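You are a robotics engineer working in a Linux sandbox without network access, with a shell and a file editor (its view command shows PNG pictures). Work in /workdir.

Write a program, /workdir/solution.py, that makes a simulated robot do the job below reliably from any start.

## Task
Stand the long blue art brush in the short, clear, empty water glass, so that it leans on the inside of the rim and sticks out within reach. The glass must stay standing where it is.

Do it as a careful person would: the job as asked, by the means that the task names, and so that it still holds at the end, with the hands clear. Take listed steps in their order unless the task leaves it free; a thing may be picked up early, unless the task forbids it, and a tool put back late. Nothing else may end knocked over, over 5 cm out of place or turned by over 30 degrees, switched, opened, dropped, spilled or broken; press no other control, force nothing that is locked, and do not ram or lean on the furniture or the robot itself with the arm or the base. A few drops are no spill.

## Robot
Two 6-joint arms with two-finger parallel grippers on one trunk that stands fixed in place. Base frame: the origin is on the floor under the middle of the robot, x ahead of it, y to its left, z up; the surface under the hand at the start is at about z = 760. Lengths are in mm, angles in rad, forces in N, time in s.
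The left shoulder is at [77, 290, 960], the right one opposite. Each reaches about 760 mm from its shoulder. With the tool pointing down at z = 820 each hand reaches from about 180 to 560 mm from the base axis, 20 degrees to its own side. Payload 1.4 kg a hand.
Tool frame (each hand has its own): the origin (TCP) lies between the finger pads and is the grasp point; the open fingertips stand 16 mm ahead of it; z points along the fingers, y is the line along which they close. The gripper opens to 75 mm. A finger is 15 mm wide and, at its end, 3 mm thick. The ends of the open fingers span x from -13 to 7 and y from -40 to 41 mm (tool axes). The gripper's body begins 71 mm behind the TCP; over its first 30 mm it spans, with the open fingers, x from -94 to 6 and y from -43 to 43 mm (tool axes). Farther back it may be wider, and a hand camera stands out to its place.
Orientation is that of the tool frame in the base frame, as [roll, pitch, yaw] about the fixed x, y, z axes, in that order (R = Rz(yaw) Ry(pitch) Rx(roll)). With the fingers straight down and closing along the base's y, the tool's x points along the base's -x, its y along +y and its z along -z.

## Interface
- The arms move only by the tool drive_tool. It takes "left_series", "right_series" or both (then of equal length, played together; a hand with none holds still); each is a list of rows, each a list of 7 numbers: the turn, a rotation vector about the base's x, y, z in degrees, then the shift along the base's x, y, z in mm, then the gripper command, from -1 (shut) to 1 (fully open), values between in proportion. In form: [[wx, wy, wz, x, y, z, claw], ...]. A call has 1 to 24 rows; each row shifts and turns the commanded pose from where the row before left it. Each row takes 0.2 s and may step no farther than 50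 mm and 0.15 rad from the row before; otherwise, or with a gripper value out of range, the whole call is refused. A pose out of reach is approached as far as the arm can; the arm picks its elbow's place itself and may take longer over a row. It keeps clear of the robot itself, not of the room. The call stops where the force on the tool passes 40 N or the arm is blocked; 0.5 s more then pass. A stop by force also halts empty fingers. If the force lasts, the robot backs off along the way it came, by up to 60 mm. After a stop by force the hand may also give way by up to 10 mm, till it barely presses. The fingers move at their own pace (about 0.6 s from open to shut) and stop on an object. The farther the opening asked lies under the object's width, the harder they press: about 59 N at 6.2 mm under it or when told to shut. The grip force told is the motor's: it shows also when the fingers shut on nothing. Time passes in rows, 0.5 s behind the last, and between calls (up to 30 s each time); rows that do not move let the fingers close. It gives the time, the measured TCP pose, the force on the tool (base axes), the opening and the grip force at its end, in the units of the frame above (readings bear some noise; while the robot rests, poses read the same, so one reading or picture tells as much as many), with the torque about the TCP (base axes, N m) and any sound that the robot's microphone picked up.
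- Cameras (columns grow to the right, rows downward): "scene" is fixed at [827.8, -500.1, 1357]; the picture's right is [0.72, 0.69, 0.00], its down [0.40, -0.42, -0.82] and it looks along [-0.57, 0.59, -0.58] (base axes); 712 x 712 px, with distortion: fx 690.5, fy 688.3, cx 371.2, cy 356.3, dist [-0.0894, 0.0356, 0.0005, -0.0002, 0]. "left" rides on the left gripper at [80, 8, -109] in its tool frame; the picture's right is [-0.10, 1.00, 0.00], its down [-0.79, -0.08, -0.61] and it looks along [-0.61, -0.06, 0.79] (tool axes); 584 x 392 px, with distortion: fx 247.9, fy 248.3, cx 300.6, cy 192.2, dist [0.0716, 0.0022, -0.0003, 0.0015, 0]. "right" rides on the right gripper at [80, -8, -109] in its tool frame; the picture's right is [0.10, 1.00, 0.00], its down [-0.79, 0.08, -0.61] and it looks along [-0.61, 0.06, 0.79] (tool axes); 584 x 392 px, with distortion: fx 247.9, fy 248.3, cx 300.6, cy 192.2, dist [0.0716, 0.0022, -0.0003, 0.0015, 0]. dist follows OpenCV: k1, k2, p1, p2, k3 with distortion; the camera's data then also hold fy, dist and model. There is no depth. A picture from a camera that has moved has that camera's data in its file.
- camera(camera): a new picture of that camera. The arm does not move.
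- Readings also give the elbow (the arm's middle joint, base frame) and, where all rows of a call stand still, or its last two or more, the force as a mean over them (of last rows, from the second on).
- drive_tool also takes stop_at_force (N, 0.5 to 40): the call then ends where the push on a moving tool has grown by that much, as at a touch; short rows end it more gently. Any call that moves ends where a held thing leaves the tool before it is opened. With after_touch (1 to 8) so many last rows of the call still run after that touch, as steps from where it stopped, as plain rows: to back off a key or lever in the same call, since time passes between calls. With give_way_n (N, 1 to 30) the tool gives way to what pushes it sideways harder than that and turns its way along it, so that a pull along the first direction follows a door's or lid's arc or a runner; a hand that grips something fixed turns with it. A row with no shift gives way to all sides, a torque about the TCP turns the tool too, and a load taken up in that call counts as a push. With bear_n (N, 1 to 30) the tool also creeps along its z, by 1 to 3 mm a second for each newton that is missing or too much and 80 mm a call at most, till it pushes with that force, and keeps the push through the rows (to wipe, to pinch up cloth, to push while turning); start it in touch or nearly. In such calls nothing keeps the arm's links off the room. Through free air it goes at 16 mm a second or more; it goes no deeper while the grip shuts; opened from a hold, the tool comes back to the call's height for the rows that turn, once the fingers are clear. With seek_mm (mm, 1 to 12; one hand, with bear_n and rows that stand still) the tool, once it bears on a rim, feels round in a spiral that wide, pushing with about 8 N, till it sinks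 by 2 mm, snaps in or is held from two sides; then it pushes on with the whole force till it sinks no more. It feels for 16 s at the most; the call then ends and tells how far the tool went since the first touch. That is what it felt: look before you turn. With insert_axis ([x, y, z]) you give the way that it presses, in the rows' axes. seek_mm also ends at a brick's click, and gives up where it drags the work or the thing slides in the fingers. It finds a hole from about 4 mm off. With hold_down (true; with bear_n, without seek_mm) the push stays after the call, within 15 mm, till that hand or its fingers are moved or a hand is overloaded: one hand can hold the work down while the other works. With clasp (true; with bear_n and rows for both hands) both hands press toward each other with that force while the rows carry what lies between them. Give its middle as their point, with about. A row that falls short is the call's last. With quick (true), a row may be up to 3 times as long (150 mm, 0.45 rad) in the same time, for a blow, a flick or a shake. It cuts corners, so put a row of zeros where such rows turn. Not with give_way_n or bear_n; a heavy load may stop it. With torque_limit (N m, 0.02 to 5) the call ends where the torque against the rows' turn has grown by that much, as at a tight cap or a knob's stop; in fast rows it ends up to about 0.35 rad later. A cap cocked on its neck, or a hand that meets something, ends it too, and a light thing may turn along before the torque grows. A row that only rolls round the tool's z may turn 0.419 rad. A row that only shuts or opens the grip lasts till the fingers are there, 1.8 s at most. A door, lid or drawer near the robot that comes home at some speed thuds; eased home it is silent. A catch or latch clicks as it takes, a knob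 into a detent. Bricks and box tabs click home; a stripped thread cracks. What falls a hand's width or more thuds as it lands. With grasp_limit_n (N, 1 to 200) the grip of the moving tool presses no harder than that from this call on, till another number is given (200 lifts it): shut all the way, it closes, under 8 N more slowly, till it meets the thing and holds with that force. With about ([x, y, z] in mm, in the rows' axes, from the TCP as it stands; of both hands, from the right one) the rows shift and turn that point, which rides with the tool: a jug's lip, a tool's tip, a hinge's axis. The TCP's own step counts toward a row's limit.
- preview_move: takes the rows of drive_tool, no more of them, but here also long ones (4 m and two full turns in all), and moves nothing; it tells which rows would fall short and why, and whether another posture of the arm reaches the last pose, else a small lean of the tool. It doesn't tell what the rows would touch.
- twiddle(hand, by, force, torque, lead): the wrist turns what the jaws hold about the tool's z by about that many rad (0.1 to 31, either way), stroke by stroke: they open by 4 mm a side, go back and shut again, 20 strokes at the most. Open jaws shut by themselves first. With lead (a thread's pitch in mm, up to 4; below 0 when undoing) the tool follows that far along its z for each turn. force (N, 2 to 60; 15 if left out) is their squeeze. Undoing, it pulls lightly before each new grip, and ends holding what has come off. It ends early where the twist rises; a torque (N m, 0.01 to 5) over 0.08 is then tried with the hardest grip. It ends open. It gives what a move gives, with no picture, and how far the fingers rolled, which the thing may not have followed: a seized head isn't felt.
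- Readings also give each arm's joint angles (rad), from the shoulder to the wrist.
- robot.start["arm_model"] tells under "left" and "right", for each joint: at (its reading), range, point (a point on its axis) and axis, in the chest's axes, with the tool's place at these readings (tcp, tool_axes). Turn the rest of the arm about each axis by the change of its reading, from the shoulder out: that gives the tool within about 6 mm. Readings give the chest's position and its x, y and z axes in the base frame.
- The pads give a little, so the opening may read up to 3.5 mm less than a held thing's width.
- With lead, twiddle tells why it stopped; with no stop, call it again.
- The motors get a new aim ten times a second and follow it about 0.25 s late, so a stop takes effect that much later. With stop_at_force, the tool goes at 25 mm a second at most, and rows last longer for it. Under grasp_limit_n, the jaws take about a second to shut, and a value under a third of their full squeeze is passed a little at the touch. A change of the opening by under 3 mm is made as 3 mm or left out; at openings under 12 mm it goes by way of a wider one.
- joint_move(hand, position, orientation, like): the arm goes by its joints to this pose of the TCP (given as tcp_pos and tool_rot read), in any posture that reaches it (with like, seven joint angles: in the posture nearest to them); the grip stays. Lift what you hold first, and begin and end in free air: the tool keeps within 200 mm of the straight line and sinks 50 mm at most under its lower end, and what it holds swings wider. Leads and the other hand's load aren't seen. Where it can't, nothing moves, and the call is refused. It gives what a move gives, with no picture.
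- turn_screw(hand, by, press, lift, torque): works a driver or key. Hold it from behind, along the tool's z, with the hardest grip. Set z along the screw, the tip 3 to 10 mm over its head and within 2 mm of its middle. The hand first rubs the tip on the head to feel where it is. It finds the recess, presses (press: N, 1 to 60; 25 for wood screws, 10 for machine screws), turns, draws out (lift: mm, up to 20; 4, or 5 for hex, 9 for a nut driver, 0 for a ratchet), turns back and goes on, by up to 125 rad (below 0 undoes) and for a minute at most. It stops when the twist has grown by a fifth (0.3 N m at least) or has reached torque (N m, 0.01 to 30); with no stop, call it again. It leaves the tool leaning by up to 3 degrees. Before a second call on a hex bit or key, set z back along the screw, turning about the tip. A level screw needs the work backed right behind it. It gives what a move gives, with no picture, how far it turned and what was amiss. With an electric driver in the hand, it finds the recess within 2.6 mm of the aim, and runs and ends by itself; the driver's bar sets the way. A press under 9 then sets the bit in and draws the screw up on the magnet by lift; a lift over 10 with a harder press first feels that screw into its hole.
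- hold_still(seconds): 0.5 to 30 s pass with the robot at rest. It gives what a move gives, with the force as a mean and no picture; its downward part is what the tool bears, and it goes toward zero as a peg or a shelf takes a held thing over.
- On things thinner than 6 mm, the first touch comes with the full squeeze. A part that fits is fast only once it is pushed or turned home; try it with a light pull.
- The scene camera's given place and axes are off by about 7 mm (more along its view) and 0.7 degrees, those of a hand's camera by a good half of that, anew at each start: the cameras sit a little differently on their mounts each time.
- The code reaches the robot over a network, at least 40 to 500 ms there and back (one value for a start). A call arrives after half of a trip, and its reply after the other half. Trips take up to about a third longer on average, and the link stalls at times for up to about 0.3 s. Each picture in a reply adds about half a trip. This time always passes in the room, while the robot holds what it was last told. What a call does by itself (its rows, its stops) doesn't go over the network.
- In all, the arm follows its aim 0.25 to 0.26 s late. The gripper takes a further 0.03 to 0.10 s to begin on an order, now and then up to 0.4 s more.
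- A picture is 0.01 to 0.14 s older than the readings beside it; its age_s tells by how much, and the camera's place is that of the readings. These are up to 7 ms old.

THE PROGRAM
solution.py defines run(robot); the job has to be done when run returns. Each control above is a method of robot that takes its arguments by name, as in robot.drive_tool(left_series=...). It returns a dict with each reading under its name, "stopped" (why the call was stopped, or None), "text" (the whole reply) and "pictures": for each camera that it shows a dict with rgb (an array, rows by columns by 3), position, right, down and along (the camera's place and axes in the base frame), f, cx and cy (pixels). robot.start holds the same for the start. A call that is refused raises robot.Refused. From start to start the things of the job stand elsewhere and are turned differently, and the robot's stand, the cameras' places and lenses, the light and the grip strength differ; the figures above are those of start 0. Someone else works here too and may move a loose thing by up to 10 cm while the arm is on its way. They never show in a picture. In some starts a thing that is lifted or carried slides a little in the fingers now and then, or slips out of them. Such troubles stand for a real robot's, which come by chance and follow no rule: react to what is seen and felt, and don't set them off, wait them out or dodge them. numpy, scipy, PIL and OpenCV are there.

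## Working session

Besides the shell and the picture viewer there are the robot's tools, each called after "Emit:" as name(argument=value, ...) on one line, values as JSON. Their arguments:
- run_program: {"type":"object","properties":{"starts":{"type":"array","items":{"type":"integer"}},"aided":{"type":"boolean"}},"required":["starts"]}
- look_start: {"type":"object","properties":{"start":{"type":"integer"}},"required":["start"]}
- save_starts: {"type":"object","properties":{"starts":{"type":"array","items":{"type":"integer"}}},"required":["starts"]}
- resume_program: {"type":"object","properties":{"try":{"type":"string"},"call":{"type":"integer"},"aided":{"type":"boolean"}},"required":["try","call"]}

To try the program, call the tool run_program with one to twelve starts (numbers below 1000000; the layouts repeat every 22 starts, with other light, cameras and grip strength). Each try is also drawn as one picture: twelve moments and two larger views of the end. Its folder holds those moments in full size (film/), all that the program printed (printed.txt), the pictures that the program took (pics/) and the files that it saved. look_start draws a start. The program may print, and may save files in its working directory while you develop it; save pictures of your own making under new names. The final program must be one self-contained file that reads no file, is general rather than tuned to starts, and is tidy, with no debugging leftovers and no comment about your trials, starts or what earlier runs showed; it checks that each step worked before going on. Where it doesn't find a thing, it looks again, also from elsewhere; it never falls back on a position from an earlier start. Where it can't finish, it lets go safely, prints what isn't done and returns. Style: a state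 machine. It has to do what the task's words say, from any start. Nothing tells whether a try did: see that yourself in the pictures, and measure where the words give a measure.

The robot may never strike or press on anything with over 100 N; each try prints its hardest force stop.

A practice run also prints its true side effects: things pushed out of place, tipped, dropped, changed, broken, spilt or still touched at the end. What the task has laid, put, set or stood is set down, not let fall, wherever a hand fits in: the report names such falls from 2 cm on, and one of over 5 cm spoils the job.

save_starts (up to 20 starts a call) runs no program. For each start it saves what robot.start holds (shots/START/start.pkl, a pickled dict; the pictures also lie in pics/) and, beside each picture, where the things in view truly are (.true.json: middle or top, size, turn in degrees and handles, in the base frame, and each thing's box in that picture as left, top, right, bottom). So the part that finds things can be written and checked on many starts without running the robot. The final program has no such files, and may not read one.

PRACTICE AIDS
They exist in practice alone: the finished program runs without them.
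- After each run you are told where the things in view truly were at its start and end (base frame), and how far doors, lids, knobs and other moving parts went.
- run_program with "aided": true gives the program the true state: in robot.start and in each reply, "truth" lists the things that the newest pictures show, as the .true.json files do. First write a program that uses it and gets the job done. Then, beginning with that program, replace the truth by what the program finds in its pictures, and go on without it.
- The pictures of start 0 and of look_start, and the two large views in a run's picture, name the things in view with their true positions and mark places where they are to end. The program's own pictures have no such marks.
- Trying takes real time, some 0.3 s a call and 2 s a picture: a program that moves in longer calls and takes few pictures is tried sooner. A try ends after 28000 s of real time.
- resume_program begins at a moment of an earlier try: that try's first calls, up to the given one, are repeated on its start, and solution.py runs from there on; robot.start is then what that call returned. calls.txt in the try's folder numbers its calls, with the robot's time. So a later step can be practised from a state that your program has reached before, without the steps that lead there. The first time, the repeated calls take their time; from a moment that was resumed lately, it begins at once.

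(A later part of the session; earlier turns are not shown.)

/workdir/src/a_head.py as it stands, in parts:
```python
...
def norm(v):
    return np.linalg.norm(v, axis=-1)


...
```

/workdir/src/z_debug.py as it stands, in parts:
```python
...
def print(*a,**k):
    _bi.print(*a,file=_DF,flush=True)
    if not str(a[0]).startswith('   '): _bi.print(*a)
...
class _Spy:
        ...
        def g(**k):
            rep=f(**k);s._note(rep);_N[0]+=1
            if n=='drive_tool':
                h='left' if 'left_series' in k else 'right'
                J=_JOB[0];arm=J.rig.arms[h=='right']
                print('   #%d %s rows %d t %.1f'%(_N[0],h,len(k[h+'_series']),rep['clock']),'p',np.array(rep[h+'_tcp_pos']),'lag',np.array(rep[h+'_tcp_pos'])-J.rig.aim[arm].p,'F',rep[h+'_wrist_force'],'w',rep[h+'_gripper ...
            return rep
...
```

Emit:
run_program(starts=[4,5,8,9,17,19,23,25], aided=true)

```text
start 4: the program ran to its end; ended at 64 s after 45 calls; force stops 0; side effects: none; picture: runs/007_start4/film.png
truly, at the start (base frame, mm): art brush middle [623.0, 62.0, 765.0], turned 161.0 degrees; water jar top [536.0, -97.0, 769.0], turned 60.0 degrees; brush water glass middle [536.0, -97.0, 815.0], turned 60.0 degrees; yellow blending tool middle [393.0, -399.0, 796.0], turned -135.0 degrees; pink dye pad lid middle [518.0, -315.0, 778.0], turned -111.0 degrees; pink dye ink pad middle [518.0, -315.0, 773.0], turned -111.0 degrees; coral dye pad lid middle [504.0, -353.0, 778.0], turned -111.0 degrees; coral dye ink pad middle [504.0, -353.0, 773.0], turned -111.0 degrees; wooden stamp middle [304.0, -452.0, 772.0], turned -127.0 degrees; pink blending tool middle [442.0, -449.0, 796.0], turned -135.0 degrees; wooden stamp middle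 [361.0, -488.0, 772.0], turned -141.0 degrees; orange card flap middle [643.0, -255.0, 768.0], turned to -0.0 degrees (shut 0.0, open 178.0); yellow pigment pad lid middle [602.0, -415.0, 815.0], turned -164.0 degrees; yellow pigment ink pad middle [602.0, -415.0, 809.0], turned -164.0 degrees; white blending tool middle [494.0, -496.0, 796.0], turned -135.0 degrees; orange greeting card middle [664.0, -293.0, 767.0], turned -156.0 degrees
truly, at the end (base frame, mm): art brush middle [526.0, -72.0, 869.0], turned 112.0 degrees; water jar top [536.0, -97.0, 769.0], turned 60.0 degrees; pink dye pad lid middle [518.0, -315.0, 778.0], turned -111.0 degrees; pink dye ink pad middle [518.0, -315.0, 773.0], turned -111.0 degrees; brush water glass middle [536.0, -97.0, 815.0], turned 60.0 degrees; coral dye pad lid middle [504.0, -353.0, 778.0], turned -111.0 degrees; orange card flap middle [643.0, -255.0, 768.0], turned to -0.0 degrees (shut 0.0, open 178.0); orange greeting card middle [664.0, -293.0, 767.0], turned -156.0 degrees; pale pink greeting card front middle [736.0, -319.0, 771.0], turned to -0.0 degrees (shut 0.0, open 178.0); pale pink greeting card middle [736.0, -319.0, 770.0], turned -149.0 degrees; glass craft mat middle [737.0, -246.0, 763.0], turned -135.0 degrees; dragonfly greeting card front middle [775.0, -210.0, 771.0], turned to -0.0 degrees (shut 0.0, open 178.0); dragonfly greeting card middle [775.0, -210.0, 769.0], turned -130.0 degrees; flower folder flap middle [880.0, -95.0, 774.0], turned to -0.0 degrees (shut 0.0, open 178.0); mosaic die middle [856.0, -467.0, 760.0], turned -131.0 degrees; flower embossing folder middle [880.0, -95.0, 772.0], turned -113.0 degrees
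truly, parts that move: orange card flap turns from 0 (shut) to 178 (open) degrees: -0 at the start, -0 to -0 on the way, -0 at the end; pale pink greeting card front turns from 0 (shut) to 178 (open) degrees: -0 at the start, -0 to -0 on the way, -0 at the end; leaf folder flap turns from 0 (shut) to 178 (open) degrees: -0 at the start, -0 to -0 on the way, -0 at the end; dragonfly greeting card front turns from 0 (shut) to 178 (open) degrees: -0 at the start, -0 to -0 on the way, -0 at the end; flower folder flap turns from 0 (shut) to 178 (open) degrees: -0 at the start, -0 to -0 on the way, -0 at the end
survey
plan
post_lookout
approach
descend
pinch
carry
aim
insert
release
verify
finish
Done: the brush stands in the glass and leans on the rim.

start 5: the program ran to its end; ended at 58 s after 45 calls; force stops 0; side effects: none; picture: runs/007_start5/film.png
truly, at the start (base frame, mm): art brush middle [483.0, 84.0, 765.0], turned -101.0 degrees; brush water glass middle [355.0, -116.0, 815.0], turned 17.0 degrees; pink dye pad lid middle [483.0, -351.0, 778.0], turned -111.0 degrees; pink dye ink pad middle [483.0, -351.0, 773.0], turned -111.0 degrees; coral dye pad lid middle [468.0, -389.0, 778.0], turned -111.0 degrees; yellow blending tool middle [357.0, -435.0, 796.0], turned -135.0 degrees; coral dye ink pad middle [468.0, -389.0, 773.0], turned -111.0 degrees; orange card flap middle [608.0, -290.0, 768.0], turned to -0.0 degrees (shut 0.0, open 178.0); pink blending tool middle [407.0, -484.0, 796.0], turned -135.0 degrees; orange greeting card middle [629.0, -328.0, 767.0], turned -156.0 degrees; yellow pigment pad lid middle [567.0, -451.0, 815.0], turned -164.0 degrees; yellow pigment ink pad middle [567.0, -451.0, 809.0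], turned -164.0 degrees; red pigment pad lid middle [569.0, -450.0, 797.0], turned -159.0 degrees; red pigment ink pad middle [569.0, -450.0, 791.0], turned -159.0 degrees; green pigment pad lid middle [569.0, -446.0, 779.0], turned -157.0 degrees; green pigment ink pad middle [569.0, -446.0, 773.0], turned -157.0 degrees
truly, at the end (base frame, mm): art brush middle [329.0, -123.0, 869.0], turned -160.0 degrees; water jar top [355.0, -116.0, 769.0], turned 17.0 degrees; brush water glass middle [355.0, -116.0, 815.0], turned 17.0 degrees; pink dye pad lid middle [483.0, -351.0, 778.0], turned -111.0 degrees; pink dye ink pad middle [483.0, -351.0, 773.0], turned -111.0 degrees; coral dye pad lid middle [468.0, -389.0, 778.0], turned -111.0 degrees; coral dye ink pad middle [468.0, -389.0, 773.0], turned -111.0 degrees; yellow pigment pad lid middle [567.0, -451.0, 815.0], turned -164.0 degrees; yellow blending tool middle [357.0, -435.0, 796.0], turned -135.0 degrees; orange card flap middle [608.0, -290.0, 768.0], turned to -0.0 degrees (shut 0.0, open 178.0); yellow pigment ink pad middle [567.0, -451.0, 809.0], turned -164.0 degrees; red pigment pad lid middle [569.0, -450.0, 797.0], turned -159.0 degrees; red pigment ink pad middle [569.0, -450.0, 791.0], turned -159.0 degrees; orange greeting card middle [629.0, -328.0, 767.0], turned -156.0 degrees; green pigment pad lid middle [569.0, -446.0, 779.0], turned -157.0 degrees; green pigment ink pad middle [569.0, -446.0, 773.0], turned -157.0 degrees
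truly, parts that move: orange card flap turns from 0 (shut) to 178 (open) degrees: -0 at the start, -0 to -0 on the way, -0 at the end
survey
plan
post_lookout
approach
descend
pinch
carry
aim
insert
release
verify
finish
Done: the brush stands in the glass and leans on the rim.

start 8: the program ran to its end; ended at 57 s after 44 calls; force stops 0; side effects: none; picture: runs/007_start8/film.png
truly, at the start (base frame, mm): art brush middle [540.0, 50.0, 765.0], turned -22.0 degrees; water jar top [419.0, -47.0, 769.0], turned -75.0 degrees; brush water glass middle [419.0, -47.0, 815.0], turned -75.0 degrees; yellow blending tool middle [357.0, -364.0, 796.0], turned -135.0 degrees; pink dye pad lid middle [483.0, -280.0, 778.0], turned -111.0 degrees; pink dye ink pad middle [483.0, -280.0, 773.0], turned -111.0 degrees; coral dye pad lid middle [468.0, -318.0, 778.0], turned -111.0 degrees; coral dye ink pad middle [468.0, -318.0, 773.0], turned -111.0 degrees; wooden stamp middle [269.0, -417.0, 772.0], turned -127.0 degrees; pink blending tool middle [407.0, -414.0, 796.0], turned -135.0 degrees; wooden stamp middle [325.0, -452.0, 772.0], turned -141.0 degrees
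truly, at the end (base frame, mm): art brush middle [398.0, -28.0, 868.0], turned -32.0 degrees; water jar top [419.0, -47.0, 769.0], turned -75.0 degrees; brush water glass middle [419.0, -47.0, 815.0], turned -75.0 degrees; pink dye pad lid middle [483.0, -280.0, 778.0], turned -111.0 degrees; pink dye ink pad middle [483.0, -280.0, 773.0], turned -111.0 degrees; orange card flap middle [608.0, -219.0, 768.0], turned to -0.0 degrees (shut 0.0, open 178.0); coral dye pad lid middle [468.0, -318.0, 778.0], turned -111.0 degrees; coral dye ink pad middle [468.0, -318.0, 773.0], turned -111.0 degrees; yellow pigment pad lid middle [567.0, -380.0, 815.0], turned -164.0 degrees; orange greeting card middle [629.0, -258.0, 767.0], turned -156.0 degrees; yellow pigment ink pad middle [567.0, -380.0, 809.0], turned -164.0 degrees; red pigment pad lid middle [569.0, -379.0, 797.0], turned -159.0 degrees; red pigment ink pad middle [569.0, -379.0, 791.0], turned -159.0 degrees; green pigment pad lid middle [569.0, -375.0, 779.0], turned -157.0 degrees; green pigment ink pad middle [569.0, -375.0, 773.0], turned -157.0 degrees; glass craft mat middle [702.0, -210.0, 763.0], turned -135.0 degrees
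truly, parts that move: orange card flap turns from 0 (shut) to 178 (open) degrees: -0 at the start, -0 to -0 on the way, -0 at the end
survey
plan
post_lookout
approach
descend
pinch
carry
aim
insert
release
verify
finish
Done: the brush stands in the glass and leans on the rim.

start 9: the program ran to its end; ended at 74 s after 42 calls; force stops 0; side effects: none; picture: runs/007_start9/film.png
truly, at the start (base frame, mm): art brush middle [622.0, 113.0, 765.0], turned 86.0 degrees; water jar top [429.0, -40.0, 769.0], turned -139.0 degrees; brush water glass middle [429.0, -40.0, 815.0], turned -139.0 degrees; pink dye pad lid middle [447.0, -315.0, 778.0], turned -111.0 degrees; pink dye ink pad middle [447.0, -315.0, 773.0], turned -111.0 degrees; yellow blending tool middle [322.0, -400.0, 796.0], turned -135.0 degrees; coral dye pad lid middle [433.0, -354.0, 778.0], turned -111.0 degrees; coral dye ink pad middle [433.0, -354.0, 773.0], turned -111.0 degrees; orange card flap middle [573.0, -255.0, 768.0], turned to -0.0 degrees (shut 0.0, open 178.0); pink blending tool middle [371.0, -449.0, 796.0], turned -135.0 degrees; wooden stamp middle [233.0, -453.0, 772.0], turned -127.0 degrees
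truly, at the end (base frame, mm): art brush middle [407.0, -23.0, 869.0], turned 159.0 degrees; water jar top [429.0, -40.0, 769.0], turned -139.0 degrees; brush water glass middle [429.0, -40.0, 815.0], turned -139.0 degrees; pink dye pad lid middle [447.0, -315.0, 778.0], turned -111.0 degrees; coral dye pad lid middle [433.0, -354.0, 778.0], turned -111.0 degrees; pink dye ink pad middle [447.0, -315.0, 773.0], turned -111.0 degrees; coral dye ink pad middle [433.0, -354.0, 773.0], turned -111.0 degrees; yellow blending tool middle [322.0, -400.0, 796.0], turned -135.0 degrees; pink blending tool middle [371.0, -449.0, 796.0], turned -135.0 degrees; orange card flap middle [573.0, -255.0, 768.0], turned to -0.0 degrees (shut 0.0, open 178.0); orange greeting card middle [593.0, -293.0, 767.0], turned -156.0 degrees; wooden stamp middle [290.0, -488.0, 772.0], turned -141.0 degrees; wooden stamp middle [233.0, -453.0, 772.0], turned -127.0 degrees; pale pink greeting card front middle [665.0, -320.0, 771.0], turned to -0.0 degrees (shut 0.0, open 178.0); pale pink greeting card middle [665.0, -320.0, 770.0], turned -149.0 degrees; glass craft mat middle [666.0, -246.0, 763.0], turned -135.0 degrees
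truly, parts that move: orange card flap turns from 0 (shut) to 178 (open) degrees: -0 at the start, -0 to -0 on the way, -0 at the end; leaf folder flap turns from 0 (shut) to 178 (open) degrees: -0 at the start, -0 to -0 on the way, -0 at the end; flower folder flap turns from 0 (shut) to 178 (open) degrees: -0 at the start, -0 to -0 on the way, -0 at the end; peach card blank front turns from 0 (shut) to 178 (open) degrees: 2.4 at the start, 2.4 to 2.4 on the way, 2.4 at the end; pale pink greeting card front turns from 0 (shut) to 178 (open) degrees: -0 at the start, -0 to -0 on the way, -0 at the end; dragonfly greeting card front turns from 0 (shut) to 178 (open) degrees: -0 at the start, -0 to -0 on the way, -0 at the end
survey
plan
post_lookout
approach
descend
pinch
carry
aim
insert
release
verify
finish
Done: the brush stands in the glass and leans on the rim.

start 17: the program ran to its end; ended at 58 s after 41 calls; force stops 0; side effects: none; picture: runs/007_start17/film.png
truly, at the start (base frame, mm): art brush middle [465.0, 101.0, 765.0], turned -18.0 degrees; water jar top [395.0, 8.0, 769.0], turned 151.0 degrees; brush water glass middle [395.0, 8.0, 815.0], turned 151.0 degrees; pink dye pad lid middle [447.0, -245.0, 778.0], turned -111.0 degrees; pink dye ink pad middle [447.0, -245.0, 773.0], turned -111.0 degrees; yellow blending tool middle [322.0, -329.0, 796.0], turned -135.0 degrees; coral dye pad lid middle [433.0, -283.0, 778.0], turned -111.0 degrees; coral dye ink pad middle [433.0, -283.0, 773.0], turned -111.0 degrees; pink blending tool middle [371.0, -378.0, 796.0], turned -135.0 degrees; wooden stamp middle [233.0, -382.0, 772.0], turned -127.0 degrees; orange card flap middle [573.0, -184.0, 768.0], turned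 to -0.0 degrees (shut 0.0, open 178.0); yellow pigment pad lid middle [531.0, -345.0, 815.0], turned -164.0 degrees; yellow pigment ink pad middle [531.0, -345.0, 809.0], turned -164.0 degrees; wooden stamp middle [290.0, -417.0, 772.0], turned -141.0 degrees; red pigment pad lid middle [533.0, -344.0, 797.0], turned -159.0 degrees; red pigment ink pad middle [533.0, -344.0, 791.0], turned -159.0 degrees
truly, at the end (base frame, mm): art brush middle [377.0, -12.0, 869.0], turned -128.0 degrees; water jar top [395.0, 8.0, 769.0], turned 151.0 degrees; brush water glass middle [395.0, 8.0, 815.0], turned 151.0 degrees; orange card flap middle [573.0, -184.0, 768.0], turned to -0.0 degrees (shut 0.0, open 178.0); pink dye pad lid middle [447.0, -245.0, 778.0], turned -111.0 degrees; orange greeting card middle [593.0, -222.0, 767.0], turned -156.0 degrees; pink dye ink pad middle [447.0, -245.0, 773.0], turned -111.0 degrees; coral dye pad lid middle [433.0, -283.0, 778.0], turned -111.0 degrees; glass craft mat middle [666.0, -175.0, 763.0], turned -135.0 degrees; dragonfly greeting card front middle [704.0, -140.0, 771.0], turned to -0.0 degrees (shut 0.0, open 178.0); dragonfly greeting card middle [704.0, -140.0, 769.0], turned -130.0 degrees; pale pink greeting card front middle [665.0, -249.0, 771.0], turned to -0.0 degrees (shut 0.0, open 178.0); pale pink greeting card middle [665.0, -249.0, 770.0], turned -149.0 degrees; pink mousse lid middle [600.0, -400.0, 799.0], turned -133.0 degrees; pink mousse jar middle [600.0, -400.0, 784.0], turned -133.0 degrees; flower folder flap middle [809.0, -25.0, 774.0], turned to -0.0 degrees (shut 0.0, open 178.0)
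truly, parts that move: orange card flap turns from 0 (shut) to 178 (open) degrees: -0 at the start, -0 to -0 on the way, -0 at the end; dragonfly greeting card front turns from 0 (shut) to 178 (open) degrees: -0 at the start, -0 to -0 on the way, -0 at the end; pale pink greeting card front turns from 0 (shut) to 178 (open) degrees: -0 at the start, -0 to -0 on the way, -0 at the end; leaf folder flap turns from 0 (shut) to 178 (open) degrees: -0 at the start, -0 to -0 on the way, -0 at the end; flower folder flap turns from 0 (shut) to 178 (open) degrees: -0 at the start, -0 to -0 on the way, -0 at the end
survey
plan
post_lookout
approach
descend
pinch
carry
aim
insert
release
verify
finish
Done: the brush stands in the glass and leans on the rim.

start 19: the program ran to its end; ended at 60 s after 41 calls; force stops 0; side effects: none; picture: runs/007_start19/film.png
truly, at the start (base frame, mm): art brush middle [485.0, 182.0, 765.0], turned -121.0 degrees; water jar top [436.0, 8.0, 769.0], turned 47.0 degrees; brush water glass middle [436.0, 8.0, 815.0], turned 47.0 degrees; pink dye pad lid middle [483.0, -280.0, 778.0], turned -111.0 degrees; yellow blending tool middle [357.0, -364.0, 796.0], turned -135.0 degrees; pink dye ink pad middle [483.0, -280.0, 773.0], turned -111.0 degrees; coral dye pad lid middle [468.0, -318.0, 778.0], turned -111.0 degrees; coral dye ink pad middle [468.0, -318.0, 773.0], turned -111.0 degrees; wooden stamp middle [269.0, -417.0, 772.0], turned -127.0 degrees; pink blending tool middle [407.0, -414.0, 796.0], turned -135.0 degrees; orange card flap middle [608.0, -219.0, 768.0], turned to -0.0 degrees (shut 0.0, open 178.0); wooden stamp middle [325.0, -453.0, 772.0], turned -141.0 degrees
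truly, at the end (base frame, mm): art brush middle [412.0, -3.0, 868.0], turned 21.0 degrees; water jar top [436.0, 8.0, 769.0], turned 47.0 degrees; brush water glass middle [436.0, 8.0, 815.0], turned 47.0 degrees; yellow blending tool middle [357.0, -364.0, 796.0], turned -135.0 degrees; pink dye pad lid middle [483.0, -280.0, 778.0], turned -111.0 degrees; pink dye ink pad middle [483.0, -280.0, 773.0], turned -111.0 degrees; coral dye pad lid middle [468.0, -318.0, 778.0], turned -111.0 degrees; coral dye ink pad middle [468.0, -318.0, 773.0], turned -111.0 degrees; wooden stamp middle [269.0, -417.0, 772.0], turned -127.0 degrees; orange card flap middle [608.0, -219.0, 768.0], turned to -0.0 degrees (shut 0.0, open 178.0); red pigment ink pad middle [569.0, -379.0, 791.0], turned -159.0 degrees; green pigment pad lid middle [569.0, -375.0, 779.0], turned -157.0 degrees; green pigment ink pad middle [569.0, -375.0, 773.0], turned -157.0 degrees
truly, parts that move: orange card flap turns from 0 (shut) to 178 (open) degrees: -0 at the start, -0 to -0 on the way, -0 at the end; leaf folder flap turns from 0 (shut) to 178 (open) degrees: -0 at the start, -0 to -0 on the way, -0 at the end; flower folder flap turns from 0 (shut) to 178 (open) degrees: -0 at the start, -0 to -0 on the way, -0 at the end; dragonfly greeting card front turns from 0 (shut) to 178 (open) degrees: -0 at the start, -0 to -0 on the way, -0 at the end; pale pink greeting card front turns from 0 (shut) to 178 (open) degrees: -0 at the start, -0 to -0 on the way, -0 at the end
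survey
plan
post_lookout
approach
descend
pinch
carry
aim
insert
release
verify
finish
Done: the brush stands in the glass and leans on the rim.

start 23: the program ran to its end; ended at 64 s after 42 calls; force stops 0; side effects: none; picture: runs/007_start23/film.png
truly, at the start (base frame, mm): art brush middle [493.0, 49.0, 765.0], turned 127.0 degrees; water jar top [409.0, -7.0, 769.0], turned -176.0 degrees; brush water glass middle [409.0, -7.0, 815.0], turned -176.0 degrees; yellow blending tool middle [357.0, -364.0, 796.0], turned -135.0 degrees; pink dye pad lid middle [483.0, -280.0, 778.0], turned -111.0 degrees; pink dye ink pad middle [483.0, -280.0, 773.0], turned -111.0 degrees; coral dye pad lid middle [468.0, -318.0, 778.0], turned -111.0 degrees; coral dye ink pad middle [468.0, -318.0, 773.0], turned -111.0 degrees; wooden stamp middle [269.0, -417.0, 772.0], turned -127.0 degrees; pink blending tool middle [407.0, -414.0, 796.0], turned -135.0 degrees; orange card flap middle [608.0, -219.0, 768.0], turned to -0.0 degrees (shut 0.0, open 178.0); wooden stamp middle [325.0, -452.0, 772.0], turned -141.0 degrees
truly, at the end (base frame, mm): art brush middle [389.0, 12.0, 869.0], turned 146.0 degrees; water jar top [409.0, -7.0, 769.0], turned -176.0 degrees; brush water glass middle [409.0, -7.0, 815.0], turned -176.0 degrees; pink dye pad lid middle [483.0, -280.0, 778.0], turned -111.0 degrees; pink dye ink pad middle [483.0, -280.0, 773.0], turned -111.0 degrees; orange card flap middle [608.0, -219.0, 768.0], turned to -0.0 degrees (shut 0.0, open 178.0); orange greeting card middle [629.0, -258.0, 767.0], turned -156.0 degrees; glass craft mat middle [702.0, -210.0, 763.0], turned -135.0 degrees; pale pink greeting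 card front middle [700.0, -284.0, 771.0], turned to -0.0 degrees (shut 0.0, open 178.0); dragonfly greeting card front middle [739.0, -175.0, 771.0], turned to -0.0 degrees (shut 0.0, open 178.0); dragonfly greeting card middle [739.0, -175.0, 769.0], turned -130.0 degrees; wooden stamp middle [325.0, -452.0, 772.0], turned -141.0 degrees; flower folder flap middle [844.0, -60.0, 774.0], turned to -0.0 degrees (shut 0.0, open 178.0); flower embossing folder middle [844.0, -60.0, 772.0], turned -113.0 degrees; wooden stamp middle [269.0, -417.0, 772.0], turned -127.0 degrees
truly, parts that move: orange card flap turns from 0 (shut) to 178 (open) degrees: -0 at the start, -0 to -0 on the way, -0 at the end; pale pink greeting card front turns from 0 (shut) to 178 (open) degrees: -0 at the start, -0 to -0 on the way, -0 at the end; dragonfly greeting card front turns from 0 (shut) to 178 (open) degrees: -0 at the start, -0 to -0 on the way, -0 at the end; leaf folder flap turns from 0 (shut) to 178 (open) degrees: -0 at the start, -0 to -0 on the way, -0 at the end; flower folder flap turns from 0 (shut) to 178 (open) degrees: -0 at the start, -0 to -0 on the way, -0 at the end
survey
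plan
post_lookout
approach
descend
pinch
carry
aim
insert
release
verify
finish
Done: the brush stands in the glass and leans on the rim.

start 25: the program ran to its end; ended at 78 s after 53 calls; force stops 0; side effects: none; picture: runs/007_start25/film.png
truly, at the start (base frame, mm): art brush middle [627.0, 128.0, 765.0], turned -142.0 degrees; water jar top [455.0, 6.0, 769.0], turned 116.0 degrees; brush water glass middle [455.0, 6.0, 815.0], turned 116.0 degrees; pink dye pad lid middle [483.0, -280.0, 778.0], turned -111.0 degrees; yellow blending tool middle [357.0, -364.0, 796.0], turned -135.0 degrees; pink dye ink pad middle [483.0, -280.0, 773.0], turned -111.0 degrees; coral dye pad lid middle [468.0, -318.0, 778.0], turned -111.0 degrees; coral dye ink pad middle [468.0, -318.0, 773.0], turned -111.0 degrees; wooden stamp middle [269.0, -417.0, 772.0], turned -127.0 degrees; pink blending tool middle [407.0, -414.0, 796.0], turned -135.0 degrees; orange card flap middle [608.0, -219.0, 768.0], turned to -0.0 degrees (shut 0.0, open 178.0)
truly, at the end (base frame, mm): art brush middle [429.0, 2.0, 869.0], turned -167.0 degrees; water jar top [455.0, 6.0, 769.0], turned 116.0 degrees; brush water glass middle [455.0, 6.0, 815.0], turned 116.0 degrees; pink dye pad lid middle [483.0, -280.0, 778.0], turned -111.0 degrees; pink dye ink pad middle [483.0, -280.0, 773.0], turned -111.0 degrees; coral dye pad lid middle [468.0, -318.0, 778.0], turned -111.0 degrees; orange card flap middle [608.0, -219.0, 768.0], turned to -0.0 degrees (shut 0.0, open 178.0); coral dye ink pad middle [468.0, -318.0, 773.0], turned -111.0 degrees; orange greeting card middle [629.0, -258.0, 767.0], turned -156.0 degrees; yellow blending tool middle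 [357.0, -364.0, 796.0], turned -135.0 degrees; glass craft mat middle [702.0, -210.0, 763.0], turned -135.0 degrees; pale pink greeting card front middle [700.0, -284.0, 771.0], turned to -0.0 degrees (shut 0.0, open 178.0); dragonfly greeting card front middle [739.0, -175.0, 771.0], turned to -0.0 degrees (shut 0.0, open 178.0); dragonfly greeting card middle [739.0, -175.0, 769.0], turned -130.0 degrees; wooden stamp middle [269.0, -417.0, 772.0], turned -127.0 degrees
truly, parts that move: orange card flap turns from 0 (shut) to 178 (open) degrees: -0 at the start, -0 to -0 on the way, -0 at the end; leaf folder flap turns from 0 (shut) to 178 (open) degrees: -0 at the start, -0 to -0 on the way, -0 at the end; pale pink greeting card front turns from 0 (shut) to 178 (open) degrees: -0 at the start, -0 to -0 on the way, -0 at the end; flower folder flap turns from 0 (shut) to 178 (open) degrees: -0 at the start, -0 to -0 on the way, -0 at the end; dragonfly greeting card front turns from 0 (shut) to 178 (open) degrees: -0 at the start, -0 to -0 on the way, -0 at the end
survey
plan
post_lookout
approach
descend
pinch
carry
aim
replan
post_lookout
carry
aim
insert
release
verify
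finish
Done: the brush stands in the glass and leans on the rim.
```

```bash
cd /workdir && cat > dev/margins.py <<'EOF'
import sys,glob,re,numpy as np
num=lambda s:[float(x) for x in re.findall(r'-?\d+\.?\d*',s)]
for d in sorted(glob.glob(f'/workdir/runs/{sys.argv[1]}_*'),key=lambda d:int(d.split('start')[1])):
    L=open(d+'/debug.txt').read().split('\n');st='';o=dict(err=[],room=[],cov=[],mis=[],plan=[],pin=[],trouble=[])
    foot=lag=w=slide=None;p0=None
    for l in L:
        if l and not l.startswith(' '): st=l
        elif l.startswith('  ') and not l.startswith('   '): o['trouble'].append(l.strip()[:40])
        if 'PLAN' in l: g=num(l);o['plan'].append(l.split()[1][0]+('B' if 'bristles_down=True' in l else 'H')+('a' if 'camera_down=True' in l else 'b')+'%d/%d/%d'%tuple(g[-3:]))
        if l.startswith('   #'):
            p=np.array(num(l.split(' p ')[1].split(']')[0]));lg=num(l.split('lag')[1].split(']')[0]);ww=num(l.split(' w ')[1])[0]
            if st=='descend': p0=p
            if st=='pinch' and p0 is not None: slide=np.linalg.norm((p-p0)[:2]);p0=None;w=ww
            if st=='insert': lag=lg[2]
            if 'out of reach' in l: o['trouble'].append('reach@'+st)
        if st=='insert' and 'TRUE' in l:
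            o['err'].append(num(l.split('rel err')[1]));foot=num(l.split(']')[2])[0]
        if st=='insert' and 'depth/' in l: o['room'].append(min(num(l.split(']')[0])[2:]))
        if st=='aim' and 'depth/' in l: o['pin']=num(l.split('pinch in tool')[1].split(']')[0])
        if st=='insert' and 'seen' in l: o['cov']=re.findall(r', (0\.\d+|1\.0)\)(?:,|\])',l)
        if 'FIT' in l and st in('aim','insert','verify'): o['mis'].append(num(l)[0])
    e=np.array(o['err'] or [[0,0,0]])
    print(d.split('start')[1].rjust(4),o['plan'],'w',w,'slide %.1f'%(slide or 0),'pin',o['pin'],'lat %.1f dz %.1f'%(np.linalg.norm(e[:,:2],axis=1).max(),e[-1,2]),'room',min(o['room'],default=None),'foot',foot,'lag',lag,'cov',o['cov'],'mis',max(o['mis'],default=None),o['trouble'])
EOF
python3 dev/margins.py 007; cut -c1-200 runs/007_start25/debug.txt | grep -v 'corr \[' | awk '/^descend/{n++} n>=1{print} /^insert/{exit}'
```

```text
   4 ['lHb156/30/0'] w 7.6 slide 1.4 pin [8.0, -2.7, 20.5] lat 0.9 dz -1.9 room 8.8 foot 775.0 lag 2.6 cov ['0.91', '1.0'] mis 1.4 []
   5 ['lHa156/0/-2'] w 6.8 slide 3.9 pin [18.8, 7.3, 7.7] lat 1.9 dz 0.0 room 14.9 foot 771.0 lag 4.3 cov ['0.86', '0.81'] mis 1.3 []
   8 ['lBb166/20/4'] w 4.3 slide 1.4 pin [0.9, 1.1, 21.0] lat 2.1 dz 0.2 room 13.9 foot 771.0 lag 4.4 cov ['0.88', '0.77'] mis 1.3 []
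   9 ['lHa166/0/14'] w 6.4 slide 0.7 pin [2.0, -6.0, 14.8] lat 2.1 dz -0.2 room 14.3 foot 771.0 lag 4.9 cov ['0.91', '1.0'] mis 1.4 []
  17 ['lHa156/10/2'] w 6.7 slide 2.5 pin [23.2, 10.1, 13.3] lat 1.0 dz -1.0 room 12.0 foot 772.0 lag 3.8 cov ['0.83', '0.98'] mis 1.1 []
  19 ['lBa156/0/0'] w 5.5 slide 2.1 pin [-2.9, 9.0, 20.0] lat 1.8 dz 0.1 room 11.0 foot 772.0 lag 2.8 cov ['0.75', '0.75'] mis 1.5 []
  23 ['lHb166/30/12'] w 6.6 slide 1.5 pin [10.4, -5.3, 6.0] lat 1.6 dz -0.4 room 16.3 foot 771.0 lag 7.0 cov ['0.83', '0.81'] mis 1.0 []
  25 ['lHb146/10/20'] w 7.0 slide 1.0 pin [-5.9, 7.3, 29.3] lat 2.8 dz -1.4 room 14.5 foot 770.0 lag 3.4 cov ['0.86', '0.81'] mis 1.1 []
descend
   #9 left rows 5 t 12.2 p [598.9 108.8 802.3] lag [2.  1.9 7.8] F [2.9, -1.0, 1.6] w 34.2  
     seen [('#10', 'hand', ([25, 163], [0.0, 166.0], 118), None)]
       TRUE [627.0, 128.0, 765.0] -142.0 0 [225.0, 9.0, 10.0] [760.0, 770.0] [455.0, 6.0] rel err [ 5.7  0.3 -0.9]
   #11 left rows 3 t 13.6 p [599.6 108.3 790.6] lag [ 3.7  0.5 10.1] F [-0.2, 1.6, 1.2] w 34.2  
   #12 left rows 6 t 15.3 p [597.6 110.  781.2] lag [ 3.4  0.8 22.1] F [4.1, 0.3, 7.6] w 34.4  
   #13 left rows 3 t 16.5 p [597.5 109.9 780.8] lag [ 3.3  0.7 26.7] F [-4.8, 2.2, 7.7] w 34.4  
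   #14 left rows 2 t 17.5 p [597.4 109.7 781.9] lag [ 3.2  0.5 10.1] F [-1.9, 1.8, 2.5] w 34.2  
     seen [('#15', 'hand', ([14, 160], [0.0, 166.0], 112), None)]
       TRUE [627.0, 128.0, 765.0] -142.0 0 [225.0, 9.0, 10.0] [760.0, 770.0] [455.0, 6.0] rel err [ 4.6 -0.3 -1.3]
pinch
   #16 left rows 6 t 19.9 p [598.4 109.6 779.7] lag [4.2 0.4 7.9] F [-1.2, 0.4, 0.2] w 7.0  
   #17 left rows 7 t 22.0 p [593.5 112.8 827.5] lag [ -3.9   3.1 -14.4] F [-7.7, 1.1, -2.8] w 6.8  
carry
   #19 left rows 24 t 28.2 p [ 536.6  109.7 1012. ] lag [ 86.  122.2 -67.8] F [-1.6, 2.1, -1.6] w 6.7  
   #20 left rows 23 t 33.6 p [ 451.8   -8.8 1081.5] lag [1.2 3.7 1.7] F [-1.9, 12.2, -2.1] w 6.7  
aim
     seen [('#21', 'scene', ([28, 166], [], 178), 0.78), ('#22', 'hand', ([10, 166], [], 134), 0.73)]
       depth/astray/tip/rim [-72.4  18.4  13.3  10.3] pinch in tool [6.1 6.6 3.3] axis [ 90.   -0.  -43.5] lean 11.3 az -114
       TRUE [462.0, -9.0, 1055.0] -110.0 94 [225.0, 9.0, 10.0] [943.0, 1166.0] [455.0, 6.0] rel err [ 2.  -0.9 -2.3]
     seen [('#21', 'scene', ([3, 166], [0.0], 178), 0.78), ('#22', 'hand', ([3, 165], [0.0], 136), 0.73)]
       depth/astray/tip/rim [-74.8  18.1  13.6  10.6] pinch in tool [8.4 6.6 2.3] axis [ 90.1  -0.1 -43.4] lean 11.2 az -114
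       TRUE [462.0, -9.0, 1055.0] -110.0 94 [225.0, 9.0, 10.0] [943.0, 1166.0] [455.0, 6.0] rel err [ 1.8 -1.3  0.2]
replan
post_lookout
   #24 right rows 6 t 37.3 p [ 508.5 -203.2 1056.9] lag [ 1.4  0.2 -3.8] F [4.4, -0.3, 1.7] w 0.0  
carry
   #28 left rows 24 t 44.8 p [ 449.    53.5 1111. ] lag [19.3 34.2 41.6] F [2.7, -5.0, 4.0] w 6.7  
   #29 left rows 24 t 50.2 p [ 416.5   -7.1 1126.2] lag [-13.2 -26.4  56.8] F [-0.2, -0.3, -1.4] w 6.7  
   #30 left rows 14 t 53.6 p [ 429.7   17.9 1073.2] lag [-0.  -1.4  3.8] F [-3.0, -0.5, 1.4] w 6.7  
aim
     seen [('#31', 'scene', ([0, 151], [], 169), 0.78), ('#32', 'hand', ([7, 149], [], 173), 0.84)]
       depth/astray/tip/rim [-56.1  15.6  16.1  13.1] pinch in tool [-6.1  7.3 29.4] axis [ 93.9   5.7 -33.9] lean 18.6 az -170
       TRUE [433.0, -6.0, 1031.0] -169.0 75 [225.0, 9.0, 10.0] [923.0, 1139.0] [455.0, 6.0] rel err [-0.2 -2.8  1.7]
     seen [('#31', 'scene', ([0, 164], [0.0], 168), 0.78), ('#32', 'hand', ([2, 162], [0.0], 172), 0.84)]
       depth/astray/tip/rim [-56.3  15.6  16.1  13.1] pinch in tool [-5.9  7.3 29.3] axis [ 93.9   5.7 -33.9] lean 18.6 az -170
       TRUE [433.0, -6.0, 1031.0] -169.0 75 [225.0, 9.0, 10.0] [923.0, 1139.0] [455.0, 6.0] rel err [-0.2 -2.8  1.9]
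   #33 left rows 4 t 56.2 p [ 428.1   26.9 1048. ] lag [-1.4 -1.9  0.5] F [-8.0, -0.8, -1.4] w 6.7  
insert
```

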